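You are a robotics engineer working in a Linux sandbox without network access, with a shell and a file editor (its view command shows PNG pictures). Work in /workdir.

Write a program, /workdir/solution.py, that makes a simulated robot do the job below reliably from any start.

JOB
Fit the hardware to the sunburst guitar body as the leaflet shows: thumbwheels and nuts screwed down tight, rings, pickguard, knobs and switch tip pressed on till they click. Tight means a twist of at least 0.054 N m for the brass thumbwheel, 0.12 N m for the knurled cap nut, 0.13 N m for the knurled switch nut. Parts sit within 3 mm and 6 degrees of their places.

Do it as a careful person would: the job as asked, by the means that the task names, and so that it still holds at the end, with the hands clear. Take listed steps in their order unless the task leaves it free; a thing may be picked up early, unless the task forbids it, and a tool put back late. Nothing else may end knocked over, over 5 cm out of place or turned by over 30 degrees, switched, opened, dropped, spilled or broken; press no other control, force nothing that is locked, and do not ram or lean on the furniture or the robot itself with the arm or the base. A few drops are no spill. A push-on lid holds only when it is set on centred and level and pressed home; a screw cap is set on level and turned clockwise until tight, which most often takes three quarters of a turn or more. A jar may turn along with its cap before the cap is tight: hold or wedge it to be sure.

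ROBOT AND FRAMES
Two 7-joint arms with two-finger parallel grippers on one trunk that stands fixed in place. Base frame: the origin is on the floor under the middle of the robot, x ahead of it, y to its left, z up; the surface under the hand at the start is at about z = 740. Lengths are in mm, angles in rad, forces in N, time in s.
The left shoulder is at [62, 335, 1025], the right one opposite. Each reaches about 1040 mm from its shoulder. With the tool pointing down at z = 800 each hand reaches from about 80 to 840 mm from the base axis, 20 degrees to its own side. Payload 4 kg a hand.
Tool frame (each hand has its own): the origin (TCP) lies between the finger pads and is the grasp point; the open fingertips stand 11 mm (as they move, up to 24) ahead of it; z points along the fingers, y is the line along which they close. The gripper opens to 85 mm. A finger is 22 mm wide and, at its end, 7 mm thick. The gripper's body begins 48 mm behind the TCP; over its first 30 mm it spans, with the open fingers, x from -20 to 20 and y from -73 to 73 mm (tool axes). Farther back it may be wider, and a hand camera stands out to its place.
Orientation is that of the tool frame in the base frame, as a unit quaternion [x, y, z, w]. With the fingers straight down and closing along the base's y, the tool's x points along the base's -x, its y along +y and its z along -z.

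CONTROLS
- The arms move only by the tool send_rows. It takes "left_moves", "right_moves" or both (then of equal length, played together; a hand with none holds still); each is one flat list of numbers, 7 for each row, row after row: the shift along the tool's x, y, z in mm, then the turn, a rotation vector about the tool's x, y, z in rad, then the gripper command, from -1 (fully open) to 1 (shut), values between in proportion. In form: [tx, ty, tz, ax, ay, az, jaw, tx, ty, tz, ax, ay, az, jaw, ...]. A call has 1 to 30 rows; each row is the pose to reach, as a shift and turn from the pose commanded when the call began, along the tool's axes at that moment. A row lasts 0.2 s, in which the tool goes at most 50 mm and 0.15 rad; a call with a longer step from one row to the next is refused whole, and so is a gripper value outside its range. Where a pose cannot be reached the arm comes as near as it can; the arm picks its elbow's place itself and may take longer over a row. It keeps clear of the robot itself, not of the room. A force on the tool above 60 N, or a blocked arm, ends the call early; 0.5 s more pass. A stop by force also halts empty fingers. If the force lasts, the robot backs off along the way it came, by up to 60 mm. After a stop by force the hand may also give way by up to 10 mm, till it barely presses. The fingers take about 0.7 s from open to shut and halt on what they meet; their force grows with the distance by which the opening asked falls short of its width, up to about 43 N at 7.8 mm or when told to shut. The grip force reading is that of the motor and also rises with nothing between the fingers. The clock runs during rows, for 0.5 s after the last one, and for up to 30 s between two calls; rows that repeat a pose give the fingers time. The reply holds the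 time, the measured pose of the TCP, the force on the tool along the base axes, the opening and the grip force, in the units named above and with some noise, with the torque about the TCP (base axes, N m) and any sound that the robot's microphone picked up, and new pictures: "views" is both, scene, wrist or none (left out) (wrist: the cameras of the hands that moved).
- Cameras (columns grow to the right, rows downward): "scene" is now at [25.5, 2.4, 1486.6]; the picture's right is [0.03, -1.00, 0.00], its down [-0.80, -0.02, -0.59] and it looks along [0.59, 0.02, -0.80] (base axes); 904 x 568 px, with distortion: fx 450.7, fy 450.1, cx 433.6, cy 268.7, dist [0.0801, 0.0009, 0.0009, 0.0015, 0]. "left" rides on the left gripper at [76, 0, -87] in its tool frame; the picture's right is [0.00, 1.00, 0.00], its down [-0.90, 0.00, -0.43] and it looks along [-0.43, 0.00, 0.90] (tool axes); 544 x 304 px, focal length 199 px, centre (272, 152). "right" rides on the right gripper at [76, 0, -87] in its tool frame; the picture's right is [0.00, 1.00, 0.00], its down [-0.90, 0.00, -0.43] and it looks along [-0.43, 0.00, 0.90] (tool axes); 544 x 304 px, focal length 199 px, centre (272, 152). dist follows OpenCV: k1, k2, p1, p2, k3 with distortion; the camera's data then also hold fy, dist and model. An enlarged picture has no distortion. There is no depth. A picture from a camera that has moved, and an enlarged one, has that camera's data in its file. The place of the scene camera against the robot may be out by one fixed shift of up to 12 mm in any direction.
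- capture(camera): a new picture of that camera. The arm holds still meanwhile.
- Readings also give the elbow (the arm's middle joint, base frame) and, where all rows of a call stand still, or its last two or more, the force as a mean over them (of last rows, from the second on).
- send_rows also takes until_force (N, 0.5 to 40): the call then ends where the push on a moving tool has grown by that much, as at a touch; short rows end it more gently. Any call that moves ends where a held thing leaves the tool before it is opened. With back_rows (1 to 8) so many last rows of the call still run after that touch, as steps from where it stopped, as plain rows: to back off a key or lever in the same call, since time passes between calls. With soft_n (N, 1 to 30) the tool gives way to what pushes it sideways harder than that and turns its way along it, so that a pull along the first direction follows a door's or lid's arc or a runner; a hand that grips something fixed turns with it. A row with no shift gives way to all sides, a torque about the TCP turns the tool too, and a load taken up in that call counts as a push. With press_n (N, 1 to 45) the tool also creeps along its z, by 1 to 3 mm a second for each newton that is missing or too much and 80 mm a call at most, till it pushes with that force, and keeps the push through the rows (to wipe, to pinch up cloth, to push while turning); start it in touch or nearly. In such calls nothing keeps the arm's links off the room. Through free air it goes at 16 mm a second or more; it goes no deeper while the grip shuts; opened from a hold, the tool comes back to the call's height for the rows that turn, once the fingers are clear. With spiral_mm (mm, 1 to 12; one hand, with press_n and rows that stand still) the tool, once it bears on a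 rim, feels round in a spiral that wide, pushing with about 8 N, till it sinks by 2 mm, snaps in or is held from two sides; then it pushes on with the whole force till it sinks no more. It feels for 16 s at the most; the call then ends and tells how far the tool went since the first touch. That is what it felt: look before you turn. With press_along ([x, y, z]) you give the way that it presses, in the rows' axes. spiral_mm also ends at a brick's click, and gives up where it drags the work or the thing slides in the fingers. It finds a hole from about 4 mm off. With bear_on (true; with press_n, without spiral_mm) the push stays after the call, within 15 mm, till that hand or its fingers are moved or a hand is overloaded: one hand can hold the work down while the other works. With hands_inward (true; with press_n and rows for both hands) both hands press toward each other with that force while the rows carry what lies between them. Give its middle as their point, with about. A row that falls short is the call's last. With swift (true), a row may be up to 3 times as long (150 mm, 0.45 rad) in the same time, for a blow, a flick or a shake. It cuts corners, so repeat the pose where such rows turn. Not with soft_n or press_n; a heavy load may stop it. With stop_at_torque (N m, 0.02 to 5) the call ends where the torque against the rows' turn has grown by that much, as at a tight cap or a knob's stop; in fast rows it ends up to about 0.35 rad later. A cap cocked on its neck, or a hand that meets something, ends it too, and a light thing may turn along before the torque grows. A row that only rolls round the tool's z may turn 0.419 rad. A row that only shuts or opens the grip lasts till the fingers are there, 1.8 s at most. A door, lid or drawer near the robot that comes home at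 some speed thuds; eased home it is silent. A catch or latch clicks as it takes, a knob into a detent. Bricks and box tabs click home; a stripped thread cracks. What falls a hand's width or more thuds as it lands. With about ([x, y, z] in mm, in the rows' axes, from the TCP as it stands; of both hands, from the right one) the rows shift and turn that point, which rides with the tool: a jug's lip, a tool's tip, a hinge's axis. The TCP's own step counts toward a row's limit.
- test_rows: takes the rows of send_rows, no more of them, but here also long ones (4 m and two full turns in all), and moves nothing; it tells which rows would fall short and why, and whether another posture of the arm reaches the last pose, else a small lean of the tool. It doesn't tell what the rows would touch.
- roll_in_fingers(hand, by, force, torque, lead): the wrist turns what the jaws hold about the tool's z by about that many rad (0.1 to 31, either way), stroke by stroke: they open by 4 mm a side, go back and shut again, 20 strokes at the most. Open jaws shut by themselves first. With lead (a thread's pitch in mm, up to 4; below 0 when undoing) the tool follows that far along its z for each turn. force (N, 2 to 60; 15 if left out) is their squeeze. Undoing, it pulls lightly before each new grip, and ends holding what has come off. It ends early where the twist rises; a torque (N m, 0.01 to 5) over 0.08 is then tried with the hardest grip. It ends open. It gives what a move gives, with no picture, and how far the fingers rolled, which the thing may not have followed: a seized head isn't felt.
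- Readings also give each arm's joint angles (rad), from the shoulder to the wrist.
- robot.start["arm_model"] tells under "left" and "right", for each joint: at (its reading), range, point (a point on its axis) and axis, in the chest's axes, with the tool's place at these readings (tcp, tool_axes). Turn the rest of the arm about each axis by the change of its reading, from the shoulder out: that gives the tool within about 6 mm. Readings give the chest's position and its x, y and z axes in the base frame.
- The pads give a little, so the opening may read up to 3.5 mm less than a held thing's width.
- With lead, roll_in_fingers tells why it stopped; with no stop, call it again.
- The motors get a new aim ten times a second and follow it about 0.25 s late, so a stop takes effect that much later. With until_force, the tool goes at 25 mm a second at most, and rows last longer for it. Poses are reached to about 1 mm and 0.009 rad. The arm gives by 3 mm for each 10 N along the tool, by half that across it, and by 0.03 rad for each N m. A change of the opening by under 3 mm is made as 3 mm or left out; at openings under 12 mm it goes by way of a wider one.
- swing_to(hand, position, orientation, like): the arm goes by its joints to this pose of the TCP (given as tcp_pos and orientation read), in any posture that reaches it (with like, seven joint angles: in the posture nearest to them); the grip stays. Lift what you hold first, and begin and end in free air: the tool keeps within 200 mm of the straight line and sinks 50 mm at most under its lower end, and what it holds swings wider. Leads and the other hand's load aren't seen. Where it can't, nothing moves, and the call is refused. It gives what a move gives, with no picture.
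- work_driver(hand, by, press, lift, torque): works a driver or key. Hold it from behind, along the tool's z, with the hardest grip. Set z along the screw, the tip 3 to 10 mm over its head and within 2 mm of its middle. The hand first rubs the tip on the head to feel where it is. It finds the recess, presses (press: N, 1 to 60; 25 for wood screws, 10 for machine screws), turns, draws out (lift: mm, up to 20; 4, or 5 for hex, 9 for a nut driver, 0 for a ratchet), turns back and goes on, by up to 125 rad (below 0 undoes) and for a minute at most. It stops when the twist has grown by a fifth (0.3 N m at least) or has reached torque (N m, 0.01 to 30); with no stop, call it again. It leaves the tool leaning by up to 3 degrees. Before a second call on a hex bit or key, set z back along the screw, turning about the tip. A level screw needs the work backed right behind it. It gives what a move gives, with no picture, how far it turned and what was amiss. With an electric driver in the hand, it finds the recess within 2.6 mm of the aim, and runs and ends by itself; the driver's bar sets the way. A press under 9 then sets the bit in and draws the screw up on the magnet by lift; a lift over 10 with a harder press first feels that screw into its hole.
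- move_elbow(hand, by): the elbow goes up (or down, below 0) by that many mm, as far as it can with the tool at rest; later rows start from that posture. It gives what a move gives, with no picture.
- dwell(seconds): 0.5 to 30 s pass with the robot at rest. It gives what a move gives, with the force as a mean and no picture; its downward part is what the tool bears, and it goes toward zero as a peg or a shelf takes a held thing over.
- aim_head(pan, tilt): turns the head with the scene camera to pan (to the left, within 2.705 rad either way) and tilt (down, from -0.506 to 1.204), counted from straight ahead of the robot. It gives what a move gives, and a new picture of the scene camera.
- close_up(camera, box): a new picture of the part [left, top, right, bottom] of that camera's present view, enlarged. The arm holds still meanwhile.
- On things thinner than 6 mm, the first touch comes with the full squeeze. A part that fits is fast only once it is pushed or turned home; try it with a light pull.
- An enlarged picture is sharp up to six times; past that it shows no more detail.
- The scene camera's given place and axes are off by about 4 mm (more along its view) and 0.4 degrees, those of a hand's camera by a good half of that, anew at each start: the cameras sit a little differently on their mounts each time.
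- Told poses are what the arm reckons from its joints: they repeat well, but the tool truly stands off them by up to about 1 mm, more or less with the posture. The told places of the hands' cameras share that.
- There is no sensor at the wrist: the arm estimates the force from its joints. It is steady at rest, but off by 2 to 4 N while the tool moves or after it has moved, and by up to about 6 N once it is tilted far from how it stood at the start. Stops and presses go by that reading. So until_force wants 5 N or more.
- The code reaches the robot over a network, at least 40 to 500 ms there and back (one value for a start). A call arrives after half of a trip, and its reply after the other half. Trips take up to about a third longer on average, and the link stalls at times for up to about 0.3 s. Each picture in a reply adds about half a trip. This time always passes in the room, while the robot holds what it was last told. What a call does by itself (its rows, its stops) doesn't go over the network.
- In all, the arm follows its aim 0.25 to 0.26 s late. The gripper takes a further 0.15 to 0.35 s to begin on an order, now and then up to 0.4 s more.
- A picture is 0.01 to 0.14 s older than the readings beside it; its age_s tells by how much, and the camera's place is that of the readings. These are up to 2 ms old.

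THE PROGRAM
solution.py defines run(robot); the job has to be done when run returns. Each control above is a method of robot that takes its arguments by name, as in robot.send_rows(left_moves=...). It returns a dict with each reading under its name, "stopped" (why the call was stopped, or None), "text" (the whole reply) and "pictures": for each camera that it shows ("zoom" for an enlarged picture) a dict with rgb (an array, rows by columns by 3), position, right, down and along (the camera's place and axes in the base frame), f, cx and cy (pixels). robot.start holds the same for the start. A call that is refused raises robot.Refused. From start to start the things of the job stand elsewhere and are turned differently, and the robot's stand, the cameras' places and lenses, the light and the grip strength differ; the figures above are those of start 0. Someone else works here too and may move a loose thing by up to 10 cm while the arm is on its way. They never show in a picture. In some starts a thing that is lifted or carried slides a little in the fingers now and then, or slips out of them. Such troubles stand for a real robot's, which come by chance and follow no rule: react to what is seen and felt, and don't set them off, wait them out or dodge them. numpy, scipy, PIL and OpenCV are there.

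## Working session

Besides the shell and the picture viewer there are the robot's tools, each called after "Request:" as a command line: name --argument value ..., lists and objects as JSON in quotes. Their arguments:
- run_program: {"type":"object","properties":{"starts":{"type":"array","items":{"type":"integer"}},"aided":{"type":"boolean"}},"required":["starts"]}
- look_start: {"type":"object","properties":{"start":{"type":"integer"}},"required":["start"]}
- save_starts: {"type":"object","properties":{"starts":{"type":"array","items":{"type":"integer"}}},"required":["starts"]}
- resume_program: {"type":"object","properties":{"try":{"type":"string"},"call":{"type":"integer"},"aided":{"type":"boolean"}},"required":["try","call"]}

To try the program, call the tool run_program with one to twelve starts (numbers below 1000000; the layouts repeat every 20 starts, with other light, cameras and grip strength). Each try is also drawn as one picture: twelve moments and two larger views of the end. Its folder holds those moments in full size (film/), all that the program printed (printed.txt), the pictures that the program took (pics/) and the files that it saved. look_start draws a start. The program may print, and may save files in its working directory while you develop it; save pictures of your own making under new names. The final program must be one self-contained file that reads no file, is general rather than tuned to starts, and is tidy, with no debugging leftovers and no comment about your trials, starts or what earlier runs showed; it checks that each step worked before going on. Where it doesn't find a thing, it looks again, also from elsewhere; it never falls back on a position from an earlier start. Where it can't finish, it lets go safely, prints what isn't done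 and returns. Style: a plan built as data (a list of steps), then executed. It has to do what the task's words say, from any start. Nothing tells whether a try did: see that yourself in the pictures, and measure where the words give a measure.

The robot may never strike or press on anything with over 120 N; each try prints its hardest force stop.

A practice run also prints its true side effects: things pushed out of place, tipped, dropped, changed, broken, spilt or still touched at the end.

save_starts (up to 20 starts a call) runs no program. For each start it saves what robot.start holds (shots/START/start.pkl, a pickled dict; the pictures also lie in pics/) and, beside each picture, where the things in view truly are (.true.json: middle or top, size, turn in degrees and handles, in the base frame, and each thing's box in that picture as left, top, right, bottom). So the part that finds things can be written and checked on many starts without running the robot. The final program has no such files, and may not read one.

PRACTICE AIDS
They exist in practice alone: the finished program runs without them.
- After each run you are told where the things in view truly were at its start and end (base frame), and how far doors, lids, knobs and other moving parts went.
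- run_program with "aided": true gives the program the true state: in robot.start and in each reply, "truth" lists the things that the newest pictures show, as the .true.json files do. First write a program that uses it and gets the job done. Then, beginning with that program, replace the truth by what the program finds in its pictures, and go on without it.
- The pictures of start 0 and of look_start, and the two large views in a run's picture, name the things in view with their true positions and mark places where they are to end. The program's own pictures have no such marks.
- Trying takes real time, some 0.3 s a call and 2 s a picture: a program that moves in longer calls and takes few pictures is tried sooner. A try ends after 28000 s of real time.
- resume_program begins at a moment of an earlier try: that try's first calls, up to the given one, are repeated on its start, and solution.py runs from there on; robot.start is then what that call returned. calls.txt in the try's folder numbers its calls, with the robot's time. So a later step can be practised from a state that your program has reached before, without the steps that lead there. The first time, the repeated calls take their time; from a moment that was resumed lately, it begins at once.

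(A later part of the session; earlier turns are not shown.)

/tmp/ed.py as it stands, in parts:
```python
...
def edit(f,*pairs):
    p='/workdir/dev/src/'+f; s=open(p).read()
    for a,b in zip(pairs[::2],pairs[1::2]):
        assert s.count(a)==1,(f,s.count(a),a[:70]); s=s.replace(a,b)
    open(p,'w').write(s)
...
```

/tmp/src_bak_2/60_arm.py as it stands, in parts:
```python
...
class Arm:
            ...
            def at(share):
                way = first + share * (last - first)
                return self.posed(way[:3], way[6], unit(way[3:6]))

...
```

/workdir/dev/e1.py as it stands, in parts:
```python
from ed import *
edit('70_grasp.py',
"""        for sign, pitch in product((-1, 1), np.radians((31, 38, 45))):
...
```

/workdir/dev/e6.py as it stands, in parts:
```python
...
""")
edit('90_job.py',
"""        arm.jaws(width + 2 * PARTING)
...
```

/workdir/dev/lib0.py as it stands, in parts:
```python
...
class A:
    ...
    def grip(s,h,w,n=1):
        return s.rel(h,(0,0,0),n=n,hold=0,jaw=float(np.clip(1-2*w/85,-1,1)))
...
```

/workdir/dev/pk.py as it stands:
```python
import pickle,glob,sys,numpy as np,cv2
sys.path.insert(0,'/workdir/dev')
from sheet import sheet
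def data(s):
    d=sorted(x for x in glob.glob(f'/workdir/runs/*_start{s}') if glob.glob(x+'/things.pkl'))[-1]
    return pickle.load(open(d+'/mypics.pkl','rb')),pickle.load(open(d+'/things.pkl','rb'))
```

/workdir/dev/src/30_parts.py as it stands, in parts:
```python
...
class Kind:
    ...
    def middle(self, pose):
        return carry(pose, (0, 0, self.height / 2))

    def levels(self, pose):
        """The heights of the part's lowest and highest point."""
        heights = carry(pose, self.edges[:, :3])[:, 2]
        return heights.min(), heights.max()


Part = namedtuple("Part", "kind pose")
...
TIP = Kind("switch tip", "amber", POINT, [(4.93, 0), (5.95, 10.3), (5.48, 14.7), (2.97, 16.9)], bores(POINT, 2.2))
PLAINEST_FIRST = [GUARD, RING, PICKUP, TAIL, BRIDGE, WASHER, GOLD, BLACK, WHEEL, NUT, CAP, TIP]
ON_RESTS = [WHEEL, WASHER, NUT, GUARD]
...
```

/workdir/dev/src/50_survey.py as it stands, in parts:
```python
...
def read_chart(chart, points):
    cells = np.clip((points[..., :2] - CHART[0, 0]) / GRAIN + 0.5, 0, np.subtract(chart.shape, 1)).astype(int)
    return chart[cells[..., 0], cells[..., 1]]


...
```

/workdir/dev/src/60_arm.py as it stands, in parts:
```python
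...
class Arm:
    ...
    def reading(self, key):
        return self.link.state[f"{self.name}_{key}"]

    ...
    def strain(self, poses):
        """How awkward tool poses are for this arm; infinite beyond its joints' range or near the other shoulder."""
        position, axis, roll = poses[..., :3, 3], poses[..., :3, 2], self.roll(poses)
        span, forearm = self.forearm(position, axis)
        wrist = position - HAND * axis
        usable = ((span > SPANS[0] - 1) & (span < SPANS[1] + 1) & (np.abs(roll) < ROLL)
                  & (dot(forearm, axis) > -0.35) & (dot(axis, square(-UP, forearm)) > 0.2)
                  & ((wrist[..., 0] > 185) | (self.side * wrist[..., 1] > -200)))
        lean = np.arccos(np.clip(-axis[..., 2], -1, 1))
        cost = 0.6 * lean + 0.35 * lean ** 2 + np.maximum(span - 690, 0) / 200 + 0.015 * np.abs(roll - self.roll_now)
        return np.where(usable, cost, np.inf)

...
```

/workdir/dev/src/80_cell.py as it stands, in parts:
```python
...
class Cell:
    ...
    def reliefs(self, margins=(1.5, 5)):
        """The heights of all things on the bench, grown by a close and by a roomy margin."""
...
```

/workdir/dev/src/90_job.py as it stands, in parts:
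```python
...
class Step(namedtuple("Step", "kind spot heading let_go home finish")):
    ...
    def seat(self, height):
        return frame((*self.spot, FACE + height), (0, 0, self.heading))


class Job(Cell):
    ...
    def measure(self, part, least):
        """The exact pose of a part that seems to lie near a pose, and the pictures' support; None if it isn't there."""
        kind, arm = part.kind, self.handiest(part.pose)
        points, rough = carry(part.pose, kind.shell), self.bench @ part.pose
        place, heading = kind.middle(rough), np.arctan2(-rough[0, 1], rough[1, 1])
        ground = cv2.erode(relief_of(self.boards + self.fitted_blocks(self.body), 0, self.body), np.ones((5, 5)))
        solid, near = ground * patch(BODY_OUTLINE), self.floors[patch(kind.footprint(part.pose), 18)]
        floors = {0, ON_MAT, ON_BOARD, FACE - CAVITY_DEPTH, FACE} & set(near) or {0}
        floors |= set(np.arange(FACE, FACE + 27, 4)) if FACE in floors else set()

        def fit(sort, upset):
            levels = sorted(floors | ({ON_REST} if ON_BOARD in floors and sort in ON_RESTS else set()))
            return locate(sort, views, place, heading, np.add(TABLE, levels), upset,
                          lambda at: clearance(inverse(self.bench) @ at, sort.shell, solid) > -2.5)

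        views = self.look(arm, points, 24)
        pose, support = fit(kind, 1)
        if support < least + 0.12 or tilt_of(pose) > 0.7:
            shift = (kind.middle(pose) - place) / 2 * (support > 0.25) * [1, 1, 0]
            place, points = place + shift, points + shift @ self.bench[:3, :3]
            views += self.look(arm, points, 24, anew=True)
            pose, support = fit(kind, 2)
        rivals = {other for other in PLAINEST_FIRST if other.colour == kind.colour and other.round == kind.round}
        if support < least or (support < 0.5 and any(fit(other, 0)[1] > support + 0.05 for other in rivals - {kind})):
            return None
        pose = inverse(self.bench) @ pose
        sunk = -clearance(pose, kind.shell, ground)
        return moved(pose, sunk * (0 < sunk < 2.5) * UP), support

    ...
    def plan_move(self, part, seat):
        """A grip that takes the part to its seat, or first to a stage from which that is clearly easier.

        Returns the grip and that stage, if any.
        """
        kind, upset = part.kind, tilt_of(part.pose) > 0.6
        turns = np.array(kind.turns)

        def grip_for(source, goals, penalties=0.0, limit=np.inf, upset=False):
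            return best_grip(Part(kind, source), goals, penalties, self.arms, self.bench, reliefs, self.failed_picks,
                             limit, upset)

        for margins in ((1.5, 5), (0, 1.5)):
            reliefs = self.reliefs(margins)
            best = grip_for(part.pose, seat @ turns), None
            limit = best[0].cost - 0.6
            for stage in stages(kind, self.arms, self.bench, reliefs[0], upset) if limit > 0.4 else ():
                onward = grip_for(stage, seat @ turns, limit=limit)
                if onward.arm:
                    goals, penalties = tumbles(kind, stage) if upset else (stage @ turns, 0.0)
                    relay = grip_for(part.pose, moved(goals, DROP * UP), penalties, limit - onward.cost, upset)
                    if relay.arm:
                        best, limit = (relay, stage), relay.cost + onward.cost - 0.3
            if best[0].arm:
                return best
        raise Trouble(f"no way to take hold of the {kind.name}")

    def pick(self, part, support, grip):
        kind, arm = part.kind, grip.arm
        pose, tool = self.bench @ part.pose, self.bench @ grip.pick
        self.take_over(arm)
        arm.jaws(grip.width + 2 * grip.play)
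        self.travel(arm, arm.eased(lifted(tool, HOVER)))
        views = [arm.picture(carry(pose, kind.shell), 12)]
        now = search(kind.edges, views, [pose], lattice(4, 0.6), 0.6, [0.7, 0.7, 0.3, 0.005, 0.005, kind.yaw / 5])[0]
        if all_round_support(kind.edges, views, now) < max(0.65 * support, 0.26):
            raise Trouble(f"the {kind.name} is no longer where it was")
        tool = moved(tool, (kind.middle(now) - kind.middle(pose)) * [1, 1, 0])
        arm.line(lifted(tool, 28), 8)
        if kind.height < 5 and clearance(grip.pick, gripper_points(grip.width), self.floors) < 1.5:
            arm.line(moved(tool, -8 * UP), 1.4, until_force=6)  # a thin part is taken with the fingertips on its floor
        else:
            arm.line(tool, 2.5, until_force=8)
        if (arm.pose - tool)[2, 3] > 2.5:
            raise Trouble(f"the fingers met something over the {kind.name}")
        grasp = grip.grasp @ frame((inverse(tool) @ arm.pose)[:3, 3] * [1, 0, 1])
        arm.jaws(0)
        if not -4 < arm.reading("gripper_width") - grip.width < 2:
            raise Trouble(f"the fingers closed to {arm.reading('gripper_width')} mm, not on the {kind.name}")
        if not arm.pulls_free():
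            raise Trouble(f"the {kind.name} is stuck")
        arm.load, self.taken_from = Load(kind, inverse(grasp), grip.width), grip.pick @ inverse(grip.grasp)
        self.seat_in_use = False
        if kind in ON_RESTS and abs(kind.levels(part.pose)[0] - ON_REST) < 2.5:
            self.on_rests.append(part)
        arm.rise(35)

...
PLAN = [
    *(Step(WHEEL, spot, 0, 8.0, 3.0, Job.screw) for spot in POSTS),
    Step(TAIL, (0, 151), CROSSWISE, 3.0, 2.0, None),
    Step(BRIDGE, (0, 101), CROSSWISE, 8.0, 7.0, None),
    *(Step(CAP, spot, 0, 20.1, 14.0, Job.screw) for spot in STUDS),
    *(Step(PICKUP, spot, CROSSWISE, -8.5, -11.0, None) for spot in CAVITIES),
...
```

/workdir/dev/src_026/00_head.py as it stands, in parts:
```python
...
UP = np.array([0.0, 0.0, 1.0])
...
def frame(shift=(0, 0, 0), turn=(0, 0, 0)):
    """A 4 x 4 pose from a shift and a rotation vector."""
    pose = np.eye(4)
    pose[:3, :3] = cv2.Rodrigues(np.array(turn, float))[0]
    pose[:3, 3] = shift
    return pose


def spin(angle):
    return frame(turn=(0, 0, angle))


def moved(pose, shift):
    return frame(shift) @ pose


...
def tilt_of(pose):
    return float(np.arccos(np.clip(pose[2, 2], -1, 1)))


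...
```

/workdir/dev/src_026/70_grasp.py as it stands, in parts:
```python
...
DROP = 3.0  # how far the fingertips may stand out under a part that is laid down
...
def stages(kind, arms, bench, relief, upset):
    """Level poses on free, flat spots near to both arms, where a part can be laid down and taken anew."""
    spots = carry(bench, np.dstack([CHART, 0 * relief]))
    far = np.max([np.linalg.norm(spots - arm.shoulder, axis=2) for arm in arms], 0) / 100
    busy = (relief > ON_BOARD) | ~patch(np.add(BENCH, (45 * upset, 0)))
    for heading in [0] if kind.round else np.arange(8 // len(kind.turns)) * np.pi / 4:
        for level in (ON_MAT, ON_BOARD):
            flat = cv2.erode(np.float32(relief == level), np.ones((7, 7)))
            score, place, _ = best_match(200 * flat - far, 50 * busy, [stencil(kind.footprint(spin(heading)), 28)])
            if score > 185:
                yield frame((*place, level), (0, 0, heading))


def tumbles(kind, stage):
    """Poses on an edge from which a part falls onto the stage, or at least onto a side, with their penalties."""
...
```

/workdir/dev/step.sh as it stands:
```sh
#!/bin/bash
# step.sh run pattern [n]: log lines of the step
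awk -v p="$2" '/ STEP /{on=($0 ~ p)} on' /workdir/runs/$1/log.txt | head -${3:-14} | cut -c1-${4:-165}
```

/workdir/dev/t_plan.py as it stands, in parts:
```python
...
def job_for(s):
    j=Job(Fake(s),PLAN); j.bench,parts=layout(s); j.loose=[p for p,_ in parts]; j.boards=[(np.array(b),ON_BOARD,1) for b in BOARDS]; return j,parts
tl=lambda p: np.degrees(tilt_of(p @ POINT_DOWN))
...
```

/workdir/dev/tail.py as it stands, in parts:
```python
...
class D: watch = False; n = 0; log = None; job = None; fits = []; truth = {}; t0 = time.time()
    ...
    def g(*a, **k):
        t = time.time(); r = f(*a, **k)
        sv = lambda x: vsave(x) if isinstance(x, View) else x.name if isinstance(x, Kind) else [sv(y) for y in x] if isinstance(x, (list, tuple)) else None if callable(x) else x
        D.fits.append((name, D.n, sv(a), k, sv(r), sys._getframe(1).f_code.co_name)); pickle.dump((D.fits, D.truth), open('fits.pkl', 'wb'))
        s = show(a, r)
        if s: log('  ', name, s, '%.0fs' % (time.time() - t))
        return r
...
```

```bash
cd /workdir/dev; cat src/30_parts.py | sed -n 1,107p; for r in ../runs/026_*/; do n=$(basename $r); echo "== $n"; ./step.sh $n "switch tip" 60 190 | grep "locate\|plan\|TROUBLE\|refit\|press\|until7"; done
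```

```text
# ---------------------------------------------------------------- the hardware

POINT = [(0, 0)]


class Kind:
    """One sort of part. Its frame has the origin in the middle of the underside; a long part lies along y."""

    def __init__(self, name, colour, core, profile, details=(), turns=2):
        self.name, self.colour = name, colour
        self.round = len(core) == 1
        self.yaw = 1e-6 if self.round else 0.05
        self.turns = [spin(angle) for angle in np.linspace(0, 2 * np.pi, 24 if self.round else turns, endpoint=False)]
        ends = [(profile[0][0] - 1, profile[0][1]), *profile, (profile[-1][0] - 1, profile[-1][1])]
        shell = swept(core, ends, 3.0 if self.round else 2.5)
        self.edges = np.vstack([shell, *details])
        self.shell = shell[:, :3]
        self.height = self.edges[:, 2].max()
        self.width = np.ptp(self.shell[np.abs(self.shell[:, 1]) <= 11, 0])
        radii, heights = np.transpose(profile)
        marks = np.linspace(0, heights[-1], 100)
        self.waist = marks[np.interp(marks, heights, radii) > radii.max() - 0.4][[0, -1]]

    def footprint(self, pose):
        return hull(carry(pose, self.shell))

    def middle(self, pose):
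        return carry(pose, (0, 0, self.height / 2))

    def levels(self, pose):
        """The heights of the part's lowest and highest point."""
        heights = carry(pose, self.edges[:, :3])[:, 2]
        return heights.min(), heights.max()


Part = namedtuple("Part", "kind pose")


def bores(places, radius, top=None):
    """The mouths of holes in a part's underside, and in its top if they go through."""
    return [marking([place], radius, z, facing, step=np.pi / 8)
            for place in places for z, facing in ((0, -1), (top, 1)) if z is not None]


SADDLES = [swept(np.add(box(2.15, 3.4), (0, y)), [(0, 9), (0.5, 9), (0.5, 13.2), (0, 13.2)])
           for y in np.linspace(-25.55, 25.55, 6)]
SADDLE_TOPS = [edges[edges[:, 2] > 10.5] for edges in SADDLES]
POLES = [marking([(x, y)], 2.5, 23.7) for x in (-8.55, 8.55) for y in np.linspace(-25.75, 25.75, 6)]
GUARD_CORE = [(16.8, -48.6), (16.7, 67.7), (3.1, 65), (-13.65, 33.7), (-21.25, -50.2), (-1.8, -61.15)]
KNOB = POINT, [(12.45, 0), (12.45, 11.5), (11.5, 14.46)], bores(POINT, 3.3)

WHEEL = Kind("thumbwheel", "gold", POINT, [(9.1, 0), (9.1, 4)], bores(POINT, 2.77, 4))
TAIL = Kind("tailpiece", "pale", [(0, -41.8), (0, 41.8)], [(9.5, 0), (9.5, 10), (7.47, 12)],
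            bores([(0, -41), (0, 41)], 3.35, 12))
BRIDGE = Kind("bridge", "mixed", [(0, -38.2), (0, 38.2)], [(6.4, 0), (6.4, 8.5), (5.9, 9)],
              bores([(0, -37), (0, 37)], 2.75, 9) + SADDLE_TOPS)
CAP = Kind("cap nut", "pale", POINT, [(8.05, 0), (8.05, 10.4), (6.45, 12)], 2 * bores(POINT, 3.7))
PICKUP = Kind("pickup", "dark", box(16, 32), [(3, 0), (3, 22), (1, 23.5)], [marking(box(15, 31.1), 0.5, 23.5)] + POLES)
RING = Kind("pickup ring", "pale", box(20.5, 41.5), [(3, 0), (3, 8)],
            [swept(box(18.25, 34.35), [(2.5, 8), (1.5, 8), (1.5, 0), (2.5, 0)], 2.5)])
GUARD = Kind("pickguard", "dark", GUARD_CORE, [(5.5, 0), (5.5, 3)],
             [marking(GUARD_CORE, 4.2, 3, spacing=2.5), *2 * bores([(3, 46), (-7, -46)], 2.3, 3)], turns=1)
BLACK = Kind("black knob", "dark", *KNOB)
GOLD = Kind("gold knob", "gold", *KNOB)
WASHER = Kind("switch washer", "pale", POINT, [(16.9, 0), (16.9, 1.6)], bores(POINT, 6.31, 1.6))
NUT = Kind("switch nut", "pale", POINT, [(9.05, 0), (9.05, 6)], bores(POINT, 6.3, 6))
TIP = Kind("switch tip", "amber", POINT, [(4.93, 0), (5.95, 10.3), (5.48, 14.7), (2.97, 16.9)], bores(POINT, 2.2))

PLAINEST_FIRST = [GUARD, RING, PICKUP, TAIL, BRIDGE, WASHER, GOLD, BLACK, WHEEL, NUT, CAP, TIP]
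ON_RESTS = [WHEEL, WASHER, NUT, GUARD]
REVERSIBLE = [WHEEL, TAIL, WASHER, NUT, RING]


# ---------------------------------------------------------------- the guitar body
# The body's frame has its origin on the table top midway between the pickup cavities, the tail toward +y.

def post(x, y, *profile):
    """Edges of a pin on the body, from its (radius, height over the body's face) corners."""
    corners = [(r, FACE + z) for r, z in profile]
    return swept([(x, y)], [(corners[0][0] + 1, corners[0][1]), *corners, (0, corners[-1][1])], step=np.pi / 8)


FACE = 45.0
STUDS = [(-41, 151), (41, 151)]
POSTS = [(-37, 101), (37, 101)]
POTS = [(-100.4, 177), (-113, 121), (-98, 65)]
PINS = [(-71, -3), (-81, -95)]
CAVITIES = [(0, 46.9), (0, -46.9)]
HOLLOWS = [*((34.5, 18.5, place) for place in CAVITIES), (27.5, 50, (0, -140))]  # with the neck pocket
CAVITY_DEPTH = 11.0
SWITCH = (85.8, -115)
UPRIGHTS = {
    **{p: post(*p, (6.37, 1.1), (2.99, 1.1), (2.99, 19.3), (2.0, 20.9)) for p in STUDS},
    **{p: post(*p, (4.41, 0), (4.41, 2.2), (2.5, 2.2), (2.5, 19.2), (1.52, 20.9)) for p in POSTS},
    **{p: post(*p, (2.96, 2.1), (2.96, 11.85), (1.8, 13.1)) for p in POTS},
    **{p: post(*p, (4.37, 0), (4.37, 5.1), (1.98, 5.1), (1.98, 10.8), (1.1, 11.8)) for p in PINS},
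    SWITCH: post(*SWITCH, (5.97, 1), (5.97, 9), (3, 9), (3, 15), (1.9, 15), (1.9, 25.1), (1.05, 26)),
}
BODY_EDGES = np.vstack([*UPRIGHTS.values(),
                        *(marking(np.add(box(33.45, 17.57), p), 2, FACE, spacing=1.2) for p in CAVITIES)])
BODY_OUTLINE = [(0, 232), (36, 230), (69, 222), (103, 208), (131, 187), (145, 165), (151, 130), (149, 98), (138, 70),
                (117, 35), (104, 7), (101, -14), (105, -42), (121, -87), (130, -130), (125, -161), (112, -186),
                (96, -194), (81, -187), (61, -165), (41, -156), (27, -161), (-30, -161), (-36, -138), (-52, -129),
                (-94, -134), (-115, -128), (-122, -108), (-119, -77), (-106, -35), (-102, -7), (-108, 21), (-134, 63),
                (-150, 98), (-154, 130), (-146, 165), (-129, 189), (-99, 210), (-62, 224), (-30, 231)]
== 026_start21
[904 2014s]    locate switch tip [ 459.5 -460.7  752.5] t86 off [ 3. -3. -3.] sup 0.56 2s
[908 2022s]    locate switch tip [ 459.4 -460.9  752.4] t87 off [ 1. -2. -4.] sup 0.50 6s
[908 2022s]    plan direct left cost 2.00 w 12/4 tips [0.  3.3 2.8] pitch 45 pick tilt 42 5s
[924 2061s]    refit_held d [-0.07 -1.75  0.  ] turn [ 0. -0. -0.] sup 0.49 0s
[929 2070s]     l until7 [ 682.3 -242.5  827.6] F [-1.8, -0.2, 4.6] w 11.30 el 1165 
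[930 2087s]     l press9 [ 680.  -243.2  822.5] F [4.8, -3.5, 8.1] w 11.30 el 1181 ['the left : [-2.5, -0.6, -5.2]']
== 026_start22
[749 1726s]    locate switch tip [ 736.1 -267.4  740.1] t0 off [-1.  0.  0.] sup 0.69 4s
[749 1726s]    plan direct right cost 0.64 w 12/4 tips [ 0.  -0.7  3.6] pitch 6 pick tilt 6 6s
[764 1766s]    refit_held d [0.22 0.27 0.  ] turn [ 0.   0.1 -0. ] sup 0.68 0s
[769 1775s]     r until7 [ 636.6 -164.6  834.4] F [-2.7, 1.2, 7.4] w 11.60 el 1297 
[770 1790s]     r press9 [ 634.6 -165.1  829.1] F [0.1, -0.2, 1.8] w 11.60 el 1299 ['the right : [-1.9, -0.4, -5.1]', 'heard: snap', 'stop 8 : it sank and bears again, or is held from two si
== 026_start23
[747 1862s]    locate switch tip [ 347.4 -404.7  752.3] t86 off [ 1.  0. -3.] sup 0.68 2s
[751 1872s]    locate switch tip [ 347.3 -404.5  752.9] t85 off [ 0.  0. -3.] sup 0.54 5s
[751 1872s]    plan direct right cost 2.00 w 12/4 tips [-0.  -3.3  2.8] pitch 45 pick tilt 40 6s
[764 1905s]    refit_held d [ 0.2  -0.44  0.  ] turn [0.  0.1 0. ] sup 0.60 0s
[769 1915s]     r until7 [ 540.6 -137.6  827. ] F [-1.2, 1.8, -2.8] w 11.20 el 1254 ['stop 10 : the force on the tool changed by as much as was as']
[770 1925s]     r press9 [ 540.3 -137.2  821.5] F [-0.9, -0.2, -3.5] w 11.20 el 1247 ['the right : [-0.2, 0.6, -5.3]', 'heard: snap', 'stop 8 : it sank and bears again, or is held from two s
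== 026_start24
[838 2118s]    locate switch tip [ 815.4 -464.7  738.7] t0 off [ 0. -0. -1.] sup 0.79 2s
[838 2118s]    plan direct right cost 0.70 w 12/4 tips [ 0.  -1.2  4.4] pitch 12 pick tilt 12 1s
[851 2146s]    refit_held d [-0.17  0.73 -0.  ] turn [ 0.  -0.1 -0. ] sup 0.71 0s
[856 2156s]     r until7 [ 640.7 -209.8  836. ] F [-1.2, 1.5, 0.6] w 11.50 el 1244 ['stop 9 : the force on the tool changed by as much as was ask']
[857 2168s]     r press9 [ 641.5 -209.8  830.2] F [-0.1, -0.9, -0.1] w 11.50 el 1241 ['the right : [0.7, 0.2, -4.9]', 'heard: snap', 'stop 8 : it sank and bears again, or is held from two si
== 026_start25
[757 1923s]    locate switch tip [ 385.1 -431.4  740. ] t0 off [ 0. -0. -0.] sup 0.78 3s
[757 1923s]    plan direct right cost 0.30 w 12/4 tips [ 0.  -2.5  8.1] pitch 0 pick tilt 0 2s
[770 1954s]    refit_held d [-0.02  0.15 -0.  ] turn [-0. -0.  0.] sup 0.68 0s
[775 1965s]     r until7 [ 638.8 -266.6  839.5] F [-2.1, 1.9, 6.3] w 11.50 el 1307 
[776 1977s]     r press9 [ 639.2 -267.   833.7] F [-0.4, 0.5, 0.8] w 11.20 el 1302 ['the right : [0.5, -0.4, -5.8]', 'heard: snap', 'stop 8 : it sank and bears again, or is held from two sid
== 026_start26
[738 1834s]    locate switch tip [ 744.6 -406.3  740.5] t0 off [ 0. -0.  1.] sup 0.73 6s
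[738 1834s]    plan direct right cost 0.24 w 12/4 tips [ 0.  -0.   3.6] pitch 0 pick tilt 0 1s
[751 1861s]    refit_held d [-0.32  0.19 -0.  ] turn [-0.  -0.1  0. ] sup 0.61 0s
[756 1871s]     r until7 [ 638.1 -215.9  835.7] F [0.5, -2.0, 1.4] w 11.60 el 1299 ['stop 11 : the force on the tool changed by as much as was as']
[757 1887s]     r press9 [ 636.8 -215.5  831.3] F [0.8, -2.0, -0.6] w 11.60 el 1299 ['the right : [-1.2, 0.4, -4.4]', 'heard: snap', 'stop 8 : it sank and bears again, or is held from two si
== 026_start27
== 026_start28
[748 1889s]    locate switch tip [ 695.8 -413.   752.8] t86 off [ 2. -4. -3.] sup 0.47 3s
[752 1898s]    locate switch tip [ 695.5 -412.9  752.2] t78 off [ 1. -2. -3.] sup 0.41 4s
[752 1898s]    plan direct right cost 1.85 w 12/4 tips [0.  3.3 2.8] pitch 45 pick tilt 34 5s
[766 1934s]    refit_held d [ 0.08  0.06 -0.27] turn [4.5 0.  0. ] sup 0.64 0s
[771 1945s]     r until7 [ 622.9 -201.7  826. ] F [1.0, 1.9, 0.7] w 11.20 el 1232 ['stop 10 : the force on the tool changed by as much as was as']
[772 1956s]     r press9 [ 623.3 -200.2  820.1] F [0.4, 0.9, -0.4] w 11.20 el 1224 ['the right : [0.3, 1.5, -5.4]', 'heard: snap', 'stop 8 : it sank and bears again, or is held from two side
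== 026_start31
[756 1796s]    locate switch tip [ 596.1 -268.2  752.9] t85 off [ 5. -2. -3.] sup 0.52 7s
[760 1807s]    locate switch tip [ 595.8 -268.4  752.8] t88 off [ 2. -1. -3.] sup 0.50 7s
[760 1807s]    plan RELAY [-119.  -168.6    9.3] t34 right cost 4.40 w 12/4 tips [ 0.  -3.5  9.5] pitch 80 pick tilt 8 8s
[770 1837s]    refit_held d [-0.16  0.21 -0.46] turn [-3.9 -0.2  0. ] sup 0.60 0s
[779 1855s]    locate switch tip [ 332.2 -166.6  748.3] t84 off [-5. 10. -2.] sup 0.52 2s
[783 1864s]    locate switch tip [ 332.1 -166.6  747.3] t84 off [-3.  5. -3.] sup 0.45 5s
[783 1864s]    plan direct right cost 2.74 w 12/4 tips [-0.   0.5  2.4] pitch 78 pick tilt 6 13s
[793 1900s] !! TROUBLE no room for the right hand
[796 1907s]    refit_held d [-0.05  0.09 -0.  ] turn [-0.  0. -0.] sup 0.66 0s
[811 1936s]    locate switch tip [ 332.6 -166.9  747.8] t85 off [ 1. -0. -0.] sup 0.62 2s
[815 1945s]    locate switch tip [ 332.3 -167.   747.7] t84 off [ 0. -0. -0.] sup 0.53 3s
[815 1945s]    plan direct left cost 2.92 w 12/4 tips [-0.  -2.   2.8] pitch 65 pick tilt 21 8s
[830 1990s] !! TROUBLE the seat of the switch tip is not to be seen
[834 1998s]    refit_held d [ 0.14 -0.01 -0.  ] turn [ 0. -0.  0.] sup 0.57 0s
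[847 2024s]    locate switch tip [ 331.1 -168.2  747.8] t84 off [-1. -1. -0.] sup 0.56 2s
[851 2033s]    locate switch tip [ 331.1 -168.1  747.7] t85 off [-1. -1. -0.] sup 0.55 3s
[851 2033s]    plan direct left cost 2.75 w 12/2 tips [-0.  -1.3  2.5] pitch 65 pick tilt 22 7s
[865 2072s] !! TROUBLE the seat of the switch tip is not to be seen
[869 2081s]    refit_held d [ 0.25  0.14 -0.  ] turn [-0.   0.1 -0. ] sup 0.53 0s
[883 2111s]    locate switch tip [ 329.9 -169.6  747.7] t86 off [-1. -1. -0.] sup 0.52 2s
[887 2120s]    locate switch tip [ 330.  -169.6  747.9] t87 off [-0. -1. -0.] sup 0.48 4s
[887 2120s]    plan direct right cost 4.04 w 12/4 tips [-0.  -0.2  2.5] pitch 78 pick tilt 9 9s
[897 2156s] !! TROUBLE no room for the right hand
[900 2162s]    refit_held d [-0.23 -0.56  0.  ] turn [ 0.  -0.1 -0. ] sup 0.52 0s
[914 2188s]    locate switch tip [ 329.8 -170.7  747.6] t85 off [-0. -1. -0.] sup 0.61 2s
[918 2197s]    locate switch tip [ 329.6 -170.6  747.6] t84 off [-0. -0. -0.] sup 0.60 4s
[918 2197s]    plan direct left cost 2.68 w 12/4 tips [-0.  -2.   2.8] pitch 65 pick tilt 21 9s
[932 2242s] !! TROUBLE the seat of the switch tip is not to be seen
[936 2250s]    refit_held d [ 0.02 -0.29 -0.  ] turn [-0.   0.1  0. ] sup 0.64 0s
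[949 2276s]    locate switch tip [ 328.1 -171.1  748.2] t89 off [-2. -0. -0.] sup 0.51 2s
[953 2285s]    locate switch tip [ 327.7 -171.   747.4] t86 off [-1. -0. -1.] sup 0.44 3s
[953 2285s]    plan direct right cost 3.26 w 12/4 tips [-0.   0.3  5. ] pitch 78 pick tilt 8 11s
[963 2319s] !! TROUBLE no room for the right hand
[965 2322s] !! TROUBLE the switch tip slipped from the fingers
[981 2352s]    locate switch tip [ 468.5 -103.3  778.5] t86 off [ 2. -1. -3.] sup 0.49 7s
[985 2366s]    locate switch tip [ 468.4 -103.6  778.4] t83 off [ 1. -0. -3.] sup 0.46 14s
[985 2366s] !! TROUBLE no way to take hold of the switch tip
== 026_start32
== 026_start33
[746 1860s]    locate switch tip [ 433.7 -568.1  739.9] t0 off [ 1. -1. -0.] sup 0.77 2s
[746 1860s]    plan direct right cost 0.22 w 12/4 tips [ 0.  -0.   3.6] pitch 0 pick tilt 0 1s
[759 1885s]    refit_held d [-0.03  0.24  0.  ] turn [ 0.   0.1 -0. ] sup 0.62 0s
[764 1895s]     r until7 [ 537.8 -215.9  834.1] F [0.6, 0.0, 0.0] w 11.00 el 1354 ['stop 11 : the force on the tool changed by as much as was as']
[765 1911s]     r press9 [ 536.7 -216.3  828.6] F [2.3, 0.8, -2.4] w 10.60 el 1352 ['the right : [-1.2, -0.2, -5.5]', 'heard: snap', 'stop 8 : it sank and bears again, or is held from two si
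== 026_start35
[759 1856s]    locate switch tip [ 475.7 -486.2  739.8] t0 off [ 1. -2. -0.] sup 0.72 3s
[759 1856s]    plan direct right cost 0.24 w 12/4 tips [ 0.  -0.   3.6] pitch 0 pick tilt 0 2s
[772 1884s]    refit_held d [ 0.14 -0.2   0.  ] turn [-0.   0.1  0. ] sup 0.68 0s
[777 1893s]     r until7 [ 737.9 -265.1  835.2] F [0.6, 1.7, 5.9] w 11.60 el 1215 
[778 1901s]     r press9 [ 736.5 -265.4  833.5] F [-0.5, 2.1, 2.5] w 11.60 el 1225 ['the right : [-1.0, -0.3, -1.7]', 'stop 8 : it sank and bears again, or is held from two sides;']
```

```bash
cd /workdir/dev; ./step.sh 029_start11 "washer" 44 200; grep -h -A8 "plan.* w [45]/" ../runs/02[5-9]_*/log.txt | grep -o "w [0-9.]* el" | sort | uniq -c
```

```text
[290 738s] STEP switch washer (85.8, -115) real 1535
[301 754s]    locate switch washer [ 460.4 -281.2  755.6] t0 off [ 1. -7.  0.] sup 0.67 2s
[301 754s]    plan direct right cost 0.07 w 34/4 tips [ 0.  -0.  -2.8] pitch 0 pick tilt 0 2s
[304 760s]    pick shift [ 0.04 -0.39 -0.03] turn [0. 0. 0.] sup 0.72
[311 776s] !! TROUBLE DEV upset drop near [  87. -155.  113.]
[319 790s]    follow_body shift [0.13 0.17 0.22] turn [-0.  0.  0.] sup 0.69
[323 796s]    locate switch washer [ 460.8 -284.9  755.3] t0 off [ 0. -4. -0.] sup 0.09 2s
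[327 803s]    locate switch washer [ 460.1 -283.7  755.2] t0 off [-0. -2. -0.] sup 0.08 3s
[332 813s]    spot_parts washe[ 164 -154] 1s
[336 821s]    locate switch washer [ 613.3 -153.9  742.9] t0 off [-3.  1. -0.] sup 0.79 1s
[336 821s]    plan direct left cost 2.94 w 34/4 tips [0.  9.9 7.2] pitch 38 pick tilt 38 10s
[340 842s]    pick shift [-0.06  0.45  0.03] turn [-0. -0. -0.] sup 0.80
[342 848s]     l until6 [ 609.8 -154.   775.5] F [-0.2, -0.2, 0.3] w 43.30 el 1229 ['stop 18 : the force on the tool changed by as much as was as']
[342 848s] !! TROUBLE the fingers met something over the switch washer
[349 862s]    follow_body shift [0.03 0.35 0.31] turn [0.  0.  0.1] sup 0.69
[353 867s]    locate switch washer [ 613.5 -153.9  743. ] t0 off [ 0.  0. -0.] sup 0.63 3s
[353 867s]    plan direct left cost 3.29 w 34/4 tips [0.  9.9 7.2] pitch 38 pick tilt 38 12s
[357 892s]    pick shift [-0.46  0.16  0.05] turn [-0. -0.  0.] sup 0.82
[359 899s]     l until6 [ 610.2 -153.9  775. ] F [0.9, -2.1, 0.4] w 43.30 el 1228 ['stop 22 : the force on the tool changed by as much as was as']
[359 899s] !! TROUBLE the fingers met something over the switch washer
[366 913s]    follow_body shift [-0.07  0.13  0.01] turn [0. 0. 0.] sup 0.68
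[370 918s]    locate switch washer [ 613.2 -154.   742.9] t0 off [-0. -0. -0.] sup 0.78 3s
[370 918s]    plan direct left cost 3.70 w 34/4 tips [0.  9.9 7.2] pitch 38 pick tilt 38 12s
[374 942s]    pick shift [0.03 0.48 0.03] turn [-0. -0. -0.] sup 0.82
[376 949s]     l until6 [ 610.5 -153.4  774.2] F [0.5, -1.5, -0.1] w 43.30 el 1227 ['stop 23 : the force on the tool changed by as much as was as']
[376 949s] !! TROUBLE the fingers met something over the switch washer
[383 963s]    follow_body shift [0.1  0.07 0.22] turn [ 0.  0. -0.] sup 0.68
[387 968s]    locate switch washer [ 613.3 -154.   743. ] t0 off [ 0. -0. -0.] sup 0.78 3s
[387 968s]    plan direct left cost 4.09 w 34/4 tips [0.  9.9 7.2] pitch 38 pick tilt 38 14s
[391 995s]    pick shift [0.01 0.5  0.02] turn [-0. -0.  0.] sup 0.81
[393 1001s]     l until6 [ 609.9 -154.   774.6] F [0.8, -0.8, -0.3] w 43.30 el 1229 ['stop 19 : the force on the tool changed by as much as was as']
[393 1001s] !! TROUBLE the fingers met something over the switch washer
[400 1015s]    follow_body shift [ 0.1  -0.27  0.25] turn [0. 0. 0.] sup 0.68
[404 1020s]    locate switch washer [ 613.2 -153.9  743.1] t0 off [-0.  0.  0.] sup 0.81 4s
[404 1020s]    plan direct left cost 4.48 w 34/4 tips [0.  9.9 7.2] pitch 38 pick tilt 38 14s
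[408 1048s]    pick shift [-0.23  0.17  0.02] turn [-0. -0. -0.] sup 0.81
[410 1054s]     l until6 [ 610.2 -153.9  774.5] F [0.0, -0.3, -0.8] w 43.30 el 1227 ['stop 21 : the force on the tool changed by as much as was as']
[410 1054s] !! TROUBLE the fingers met something over the switch washer
[417 1069s]    follow_body shift [-0.11  0.12 -0.07] turn [ 0.  0. -0.] sup 0.69
[421 1074s]    locate switch washer [ 613.4 -153.9  743.2] t0 off [0. 0. 0.] sup 0.74 3s
[421 1074s]    plan direct left cost 4.84 w 34/4 tips [0.  9.9 7.2] pitch 38 pick tilt 38 15s
[425 1101s]    pick shift [-0.01  0.29 -0.02] turn [-0. -0. -0.] sup 0.79
[427 1108s]     l until6 [ 609.6 -153.7  774.7] F [-0.6, -0.4, 0.3] w 43.30 el 1228 ['stop 20 : the force on the tool changed by as much as was as']
[427 1108s] !! TROUBLE the fingers met something over the switch washer
      1 w 13.90 el
      1 w 5.90 el
      1 w 6.10 el
```

View /workdir/runs/029_start11/film.png

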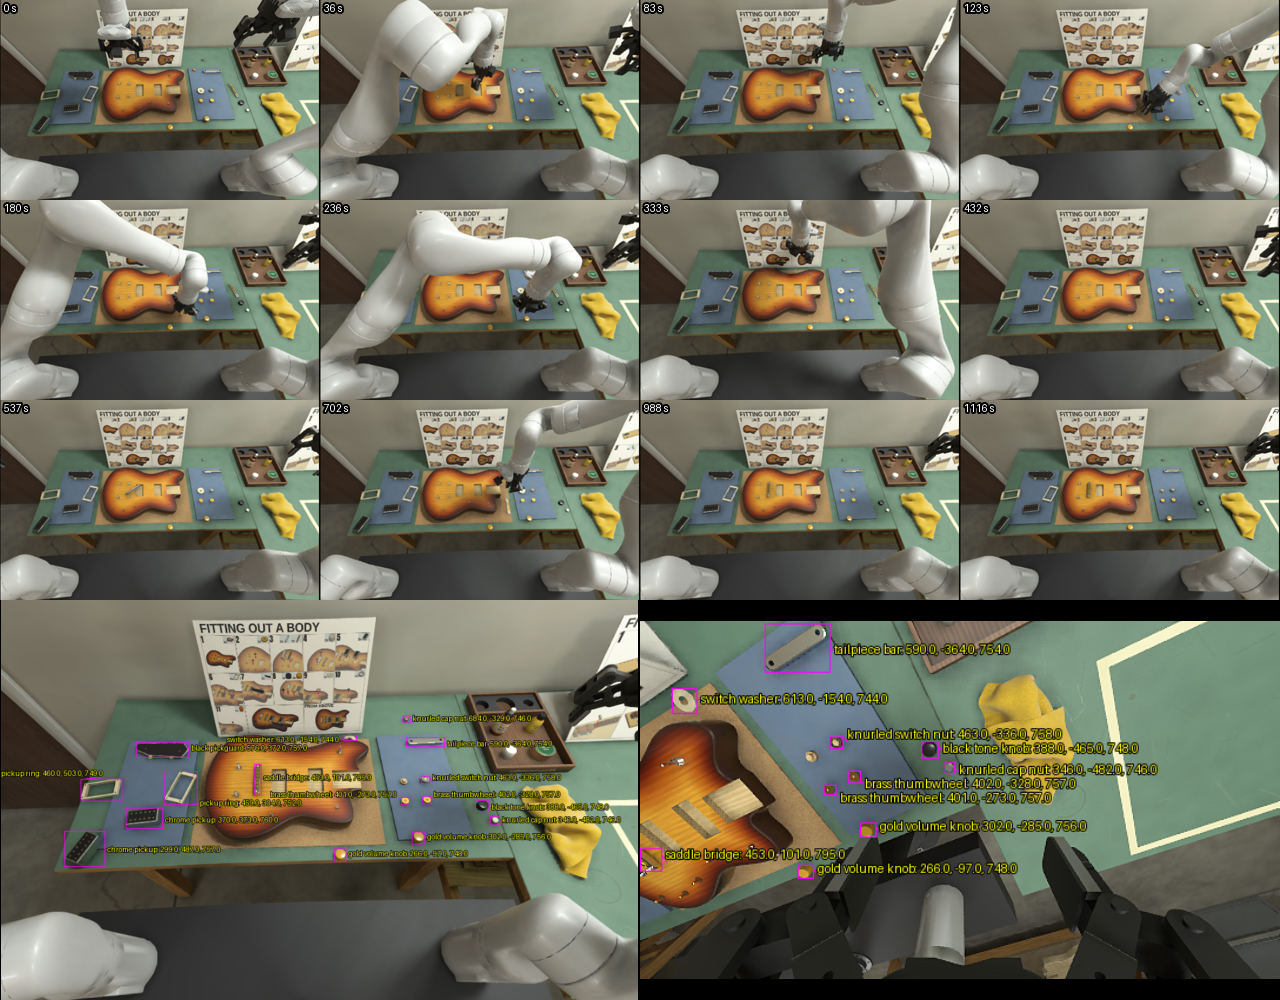

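```bash
cd /workdir/dev; cat t_tumble.py; cat load.py; sed -n 1,40p runview.py
```

```text
from t_plan import *
import resource
rng=np.random.default_rng(0)
for s in map(int,sys.argv[1].split(',')):
    j,parts=job_for(s); seen=set()
    for step in PLAN:
        k=step.kind
        c=[p for p,t in parts if p.kind is k and any(p is q for q in j.loose)]
        if c: j.loose=[q for q in j.loose if q is not c[0]]
        if k not in seen:
          seen.add(k)
          for roll in (90,180):
            if (k in REVERSIBLE and roll==180) or (k in (GUARD,RING,WASHER) and roll==90) or (k is TIP and roll==180): continue
            p=spin(rng.uniform(0,6.28))@frame(turn=(0,np.radians(roll),0)); at=(70,40,FACE) if k.round else (60,30,FACE)
            if not k.round: p=spin(rng.uniform(-.3,.3))@frame(turn=(0,np.radians(roll),0)); at=(0,-310,8) if k is GUARD else (80,60,FACE)
            p=moved(p,np.r_[(at-k.middle(p))[:2],at[2]-k.levels(p)[0]]); t0=time.time()
            try:
                g,d=j.plan_move(Part(k,p),step.seat(step.let_go))
                print(s,k.name,roll,g.arm.name[0],'c%.1f w%.0f pick lean %.0f, release lean %.0f tilt %.0f'%(g.cost,g.width,tl(g.pick),tl(g.goal@g.grasp),np.degrees(tilt_of(g.goal))),'direct' if d is None else d[:3,3].round(),'%.0fs'%(time.time()-t0),resource.getrusage(0).ru_maxrss//1000,flush=True)
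            except Trouble: print(s,k.name,roll,'FAIL %.0fs'%(time.time()-t0),flush=True)
        j.fitted.append(Part(step.kind,step.seat(step.home)))
import glob,sys,os
sys.path.insert(0,'/workdir/dev')
from pk import *
def _src(pats):
    for f in sorted(glob.glob('/workdir/dev/src/*.py')):
        exec(compile(open(f).read(),f,'exec'),globals())
_src(None)
np.set_printoptions(precision=2,suppress=True,linewidth=200)
def mk(p,mount=np.eye(4)): return View(p,p.get('tool'),mount)
def over(view,edges,pose,scale=1.5,col=(0,255,0),im=None):
    if im is None: im=cv2.resize(view.rgb[:,:,::-1],None,fx=scale,fy=scale,interpolation=cv2.INTER_CUBIC)
    seen=inverse(view.camera)@pose; u,_=drawn(in_sight(edges,seen),seen,view)
    for p in u:
        if np.abs(p).max()<3000: cv2.circle(im,tuple(int(q) for q in np.round(((p+0.5)*scale-0.5)*16)),12,col,-1,cv2.LINE_AA,4)
    return im
def ortho(view,pose,z,xr,yr,res):
    X,Y=np.meshgrid(np.arange(xr[1],xr[0],-res),np.arange(yr[1],yr[0],-res),indexing='ij')
    return view.sample(view.rgb,view.project(carry(pose,np.dstack([X,Y,0*X+z]))))[:,:,::-1].copy()
def grid(im,xr,yr,res,step):
    for x in range(int(np.ceil(xr[0]/step))*step,int(xr[1]),step): r=int(round((xr[1]-x)/res)); cv2.line(im,(0,r),(im.shape[1],r),(0,0,255),1); cv2.putText(im,str(x),(2,r-2),0,.4,(0,255,255))
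    for y in range(int(np.ceil(yr[0]/step))*step,int(yr[1]),step): c=int(round((yr[1]-y)/res)); cv2.line(im,(c,0),(c,im.shape[0]),(0,0,255),1); cv2.putText(im,str(y),(c+2,12),0,.4,(0,255,255))
    return im
_data=data
def data(s):
    P,T=_data(s)
    for h in('left','right'):
        L=[p for p in P.values() if p['cam']==h]
        D=[p['position']-carry(p['tool'],CAMERA_AT) for p in L]; m=np.mean(D,0)
        for p,d in zip(L,D): p['tool']=moved(p['tool'],d-m)
    return P,T
from load import *
import json
KIND={k.name:k for k in PLAINEST_FIRST}
class Run:
    def __init__(s,name):
        s.d=sorted(glob.glob(f'/workdir/runs/*{name}'))[-1]; s.fits,s.truth=pickle.load(open(s.d+'/fits.pkl','rb'))
    def rgb(s,n):
        N=[int(l.split()[0]) for l in open(s.d+'/calls.txt') if 'close_up' in l]; F=sorted(glob.glob(s.d+'/pics/*_zoom.png'),key=lambda f:int(f.split('/')[-1].split('_')[0])); N=N[len(N)-len(F):]
        n-=sum(int(l[1:].split()[0])<n for l in open(s.d+'/log.txt') if 'was refused' in l)
        f=F[N.index(n)]; return cv2.imread(f)[:,:,::-1].copy()
    def view(s,v):
        V=View.__new__(View); V.__dict__.update(v); V.rgb=s.rgb(v['n']); V.smooth=cv2.GaussianBlur(20*np.sqrt(V.rgb.astype(np.float32)+8),(0,0),0.8); return V
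    def un(s,x):
        if isinstance(x,dict) and 'told' in x: return s.view(x)
        if isinstance(x,str): return KIND.get(x,x)
        if isinstance(x,list): return [s.un(y) for y in x]
        return x
    def get(s,name,n=None,who=None):
        return [(f[1],s.un(f[2]),f[3],s.un(f[4])) for f in s.fits if f[0]==name and (n is None or f[1]==n) and (who is None or f[5]==who)]
    def state(s,i): return pickle.load(open(f'{s.d}/state{i:02d}.pkl','rb'))
def crop(view,ims,pts,m=60,size=420):
    c=view.project(pts); lo=c.min(0)-m; hi=c.max(0)+m; mid=(lo+hi)/2; h=max(hi-lo)/2
    out=[]
    for im in ims:
        k=im.shape[1]/view.rgb.shape[1]; z=size/(2*h*k); M=np.float32([[z,0,size/2-z*k*mid[0]],[0,z,size/2-z*k*mid[1]]]); out.append(cv2.warpAffine(im,M,(size,size),flags=cv2.INTER_AREA))
    return out
```

```bash
cd /workdir/dev; cat t_plan.py | head -40; python3 - <<'E'
from ed import *
edit('70_grasp.py',
'''    """Level poses on free, flat spots near to both arms, where a part can be laid down and taken anew."""
''','''    """Poses on free, flat spots near to both arms, where a part can be laid down and taken anew.

    They are level. A tall round part that is upset may also be laid on its side, with its top toward the robot.
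    """
    lying = frame((kind.height / 2, 0, kind.width / 2), (0, -np.pi / 2, 0))
    bearings = (-0.6, 0.6) if upset and kind.round and kind.height > kind.width / 2 else ()
''',
'''                yield frame((*place, level), (0, 0, heading))
''','''                stage = frame((*place, level), (0, 0, heading))
                yield from [stage] + [stage @ spin(bearing) @ lying for bearing in bearings]
''')
edit('90_job.py',
'''                    goals, penalties = tumbles(kind, stage) if upset else (stage @ turns, 0.0)
                    relay = grip_for(part.pose, moved(goals, DROP * UP), penalties, limit - onward.cost, upset)
''','''                    goals, penalties = tumbles(kind, stage) if upset > (tilt_of(stage) > 0) else (stage @ turns, 0.0)
                    relay = grip_for(part.pose, moved(goals, DROP * UP), penalties, limit - onward.cost, upset)
''',
'''        rivals = {other for other in PLAINEST_FIRST if other.colour == kind.colour and other.round == kind.round}
''','''        rivals = {other for other in PLAINEST_FIRST
                  if other.round == kind.round and kind.colour in (other.colour, "mixed")}
''',
'''        if not -4 < arm.reading("gripper_width") - grip.width < 2:
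''','''        if not max(grip.width - 5, 0.4 * grip.width) < arm.reading("gripper_width") < grip.width + 2:
''')
edit('90_job.py','tumbles(kind, stage) if upset > (tilt_of(stage) > 0) else','tumbles(kind, stage) if upset and tilt_of(stage) < 1 else')
edit('60_arm.py','''        cost = 0.6 * lean + 0.35 * lean ** 2 + np.maximum(span - 690, 0) / 200 + 0.015 * np.abs(roll - self.roll_now)
''','''        cost = (0.6 * lean + 0.35 * lean ** 2 + 1.5 * np.maximum(lean - 0.87, 0) + np.maximum(span - 690, 0) / 200
                + 0.015 * np.abs(roll - self.roll_now))
''')
E
awk 'length>120' src/*.py
cat > t_tip.py <<'E'
from t_plan import *
rng=np.random.default_rng(int(sys.argv[2]) if len(sys.argv)>2 else 0)
for s in map(int,sys.argv[1].split(',')):
    j,parts=job_for(s); j.loose=[]
    j.fitted=[Part(st.kind,st.seat(st.home)) for st in PLAN[:-1]]; step=PLAN[-1]; k=TIP
    j.on_rests=[p for p,t in parts if p.kind in ON_RESTS]
    for trial in range(3):
        p=spin(rng.uniform(0,6.28))@frame(turn=(0,np.radians(86),0)); at=np.array([rng.uniform(-140,150),rng.uniform(-400,-245),8])
        if trial==0: p=spin(rng.uniform(-.5,.5))@frame(turn=(0,np.radians(86),0)); at=np.array([142,-268,8])
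        if read_chart(j.reliefs((8,9))[0],at)>9: continue
        p=moved(p,np.r_[(at-k.middle(p))[:2],at[2]-k.levels(p)[0]]); out=''
        for hop in range(3):
            t0=time.time()
            try: g,d=j.plan_move(Part(k,p),step.seat(step.let_go))
            except Trouble: out+=' FAIL'; break
            out+=' | %s c%.1f pick %.0f rel %.0f tilt %.0f %s %.0fs'%(g.arm.name[0],g.cost,tl(g.pick),tl(g.goal@g.grasp),np.degrees(tilt_of(g.goal)),'direct' if d is None else d[:3,3].round(),time.time()-t0)
            if d is None: break
            p=d
        print(s,at.round(),'head %.0f'%np.degrees(np.arctan2(p[1,2],p[0,2])),out,flush=True)
E
(./r.sh t_tip.py 11,7,1 &  ./r.sh t_tip.py 12,15,0 1; wait)
```

```text
from load import *
from truth import things
import time
KN={'chrome pickup':PICKUP,'saddle bridge':BRIDGE,'tailpiece bar':TAIL,'switch washer':WASHER,'pickup ring':RING,'black pickguard':GUARD,'brass thumbwheel':WHEEL,'knurled cap nut':CAP,'gold volume knob':GOLD,'black tone knob':BLACK,'knurled switch nut':NUT,'amber switch tip':TIP}
class Fake:
    def __init__(s,n): s.start=pickle.load(open(f'/workdir/shots/{n}/start.pkl','rb'))
def layout(s):
    T=things(s); w=[t for t in T if t['name']=='switch washer'][0]; body=frame(np.array(w['centre'])-[7,-275,16]); parts=[]
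    for t in T:
        k=KN.get(t['name'])
        if not k: continue
        c=carry(inverse(body),t['centre']); tilt=t.get('tilt',0)
        p=frame((c[0],c[1],0),(0,0,np.radians(t['yaw']+(90 if k is GUARD else 0))))
        p[2,3]=max(0,c[2]-k.height/2); p[2,3]=min([0,3,8,15.3,p[2,3]+1.1],key=lambda f:abs(f-p[2,3]))
        parts.append((Part(k,p),tilt))
    return body,parts
def job_for(s):
    j=Job(Fake(s),PLAN); j.bench,parts=layout(s); j.loose=[p for p,_ in parts]; j.boards=[(np.array(b),ON_BOARD,1) for b in BOARDS]; return j,parts
tl=lambda p: np.degrees(tilt_of(p @ POINT_DOWN))
def trial(j,part,step):
    out=[]
    for _ in range(3):
        try: g,d=j.plan_move(part,step.seat(step.let_go))
        except Trouble: return out+['FAIL'],9
        out.append('%s c%.2f w%.0f p%.0f pitch%.0f tilt%.0f z%.1f'%(g.arm.name[0],g.cost,g.width,g.play,tl(g.grasp),tl(g.pick),carry(g.grasp,(0,0,fingertips(g.width)))[2]))
        if d is None: return out,g.cost+len(out)-1
        part=Part(part.kind,d)
    return out+['LOOP'],9
if __name__=='__main__':
  for s in map(int,sys.argv[1].split(',')):
    j,parts=job_for(s); t0=time.time()
    for step in PLAN:
        c=[(p,t) for p,t in parts if p.kind is step.kind and any(p is q for q in j.loose)]
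        if c:
            part,tilt=c[0]; j.loose=[q for q in j.loose if q is not part]
            out,cost=trial(j,part,step)
            if cost>0.75: print(s,step.kind.name,part.pose[:3,3].round(),'tilt',tilt,out)
        j.fitted.append(Part(step.kind,step.seat(step.home)))
    print(s,'done %.0fs'%(time.time()-t0),flush=True)
11 [ 142 -268    8] head -28  | r c2.5 pick 21 rel 65 tilt 0 direct 5s
11 [ 125. -306.    8.] head -67  | r c2.0 pick 51 rel 35 tilt 0 direct 4s
12 [ 142 -268    8] head 146  | r c0.3 pick 4 rel 0 tilt 90 [-112.  240.    9.] 7s | r c2.1 pick 45 rel 45 tilt 0 direct 4s
12 [  19. -396.    8.] head 147  | r c2.0 pick 41 rel 45 tilt 0 direct 4s
7 [ 142 -268    8] head -146  | r c0.6 pick 4 rel 0 tilt 90 [-112. -163.    9.] 9s | r c2.1 pick 45 rel 45 tilt 0 direct 4s
15 [ 142 -268    8] head 146  | r c0.5 pick 4 rel 0 tilt 90 [-112.  240.    9.] 5s | r c2.1 pick 45 rel 45 tilt 0 direct 4s
7 [ -89. -266.    8.] head -97  | r c2.0 pick 41 rel 45 tilt 0 direct 5s
15 [  -8. -379.    8.] head 109  | r c2.0 pick 41 rel 45 tilt 0 direct 4s
15 [ -81. -359.    8.] head 145  | r c2.1 pick 51 rel 35 tilt 0 direct 4s
1 [ 142 -268    8] head 146  | r c0.4 pick 4 rel 0 tilt 90 [-112.  240.    9.] 6s | r c2.1 pick 45 rel 45 tilt 0 direct 5s
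1 [ -29. -245.    8.] head -139  | r c2.5 pick 21 rel 65 tilt 0 direct 5s
0 [ 142 -268    8] head -146  | r c0.8 pick 14 rel 10 tilt 90 [-112. -163.    9.] 8s | l c2.1 pick 45 rel 45 tilt 0 direct 4s
1 [  59. -299.    8.] head -7  | r c2.8 pick 8 rel 78 tilt 0 direct 5s
0 [  70. -316.    8.] head -14  | r c2.5 pick 21 rel 65 tilt 0 direct 4s
0 [ -93. -250.    8.] head 100  | l c2.1 pick 31 rel 55 tilt 0 direct 4s
```

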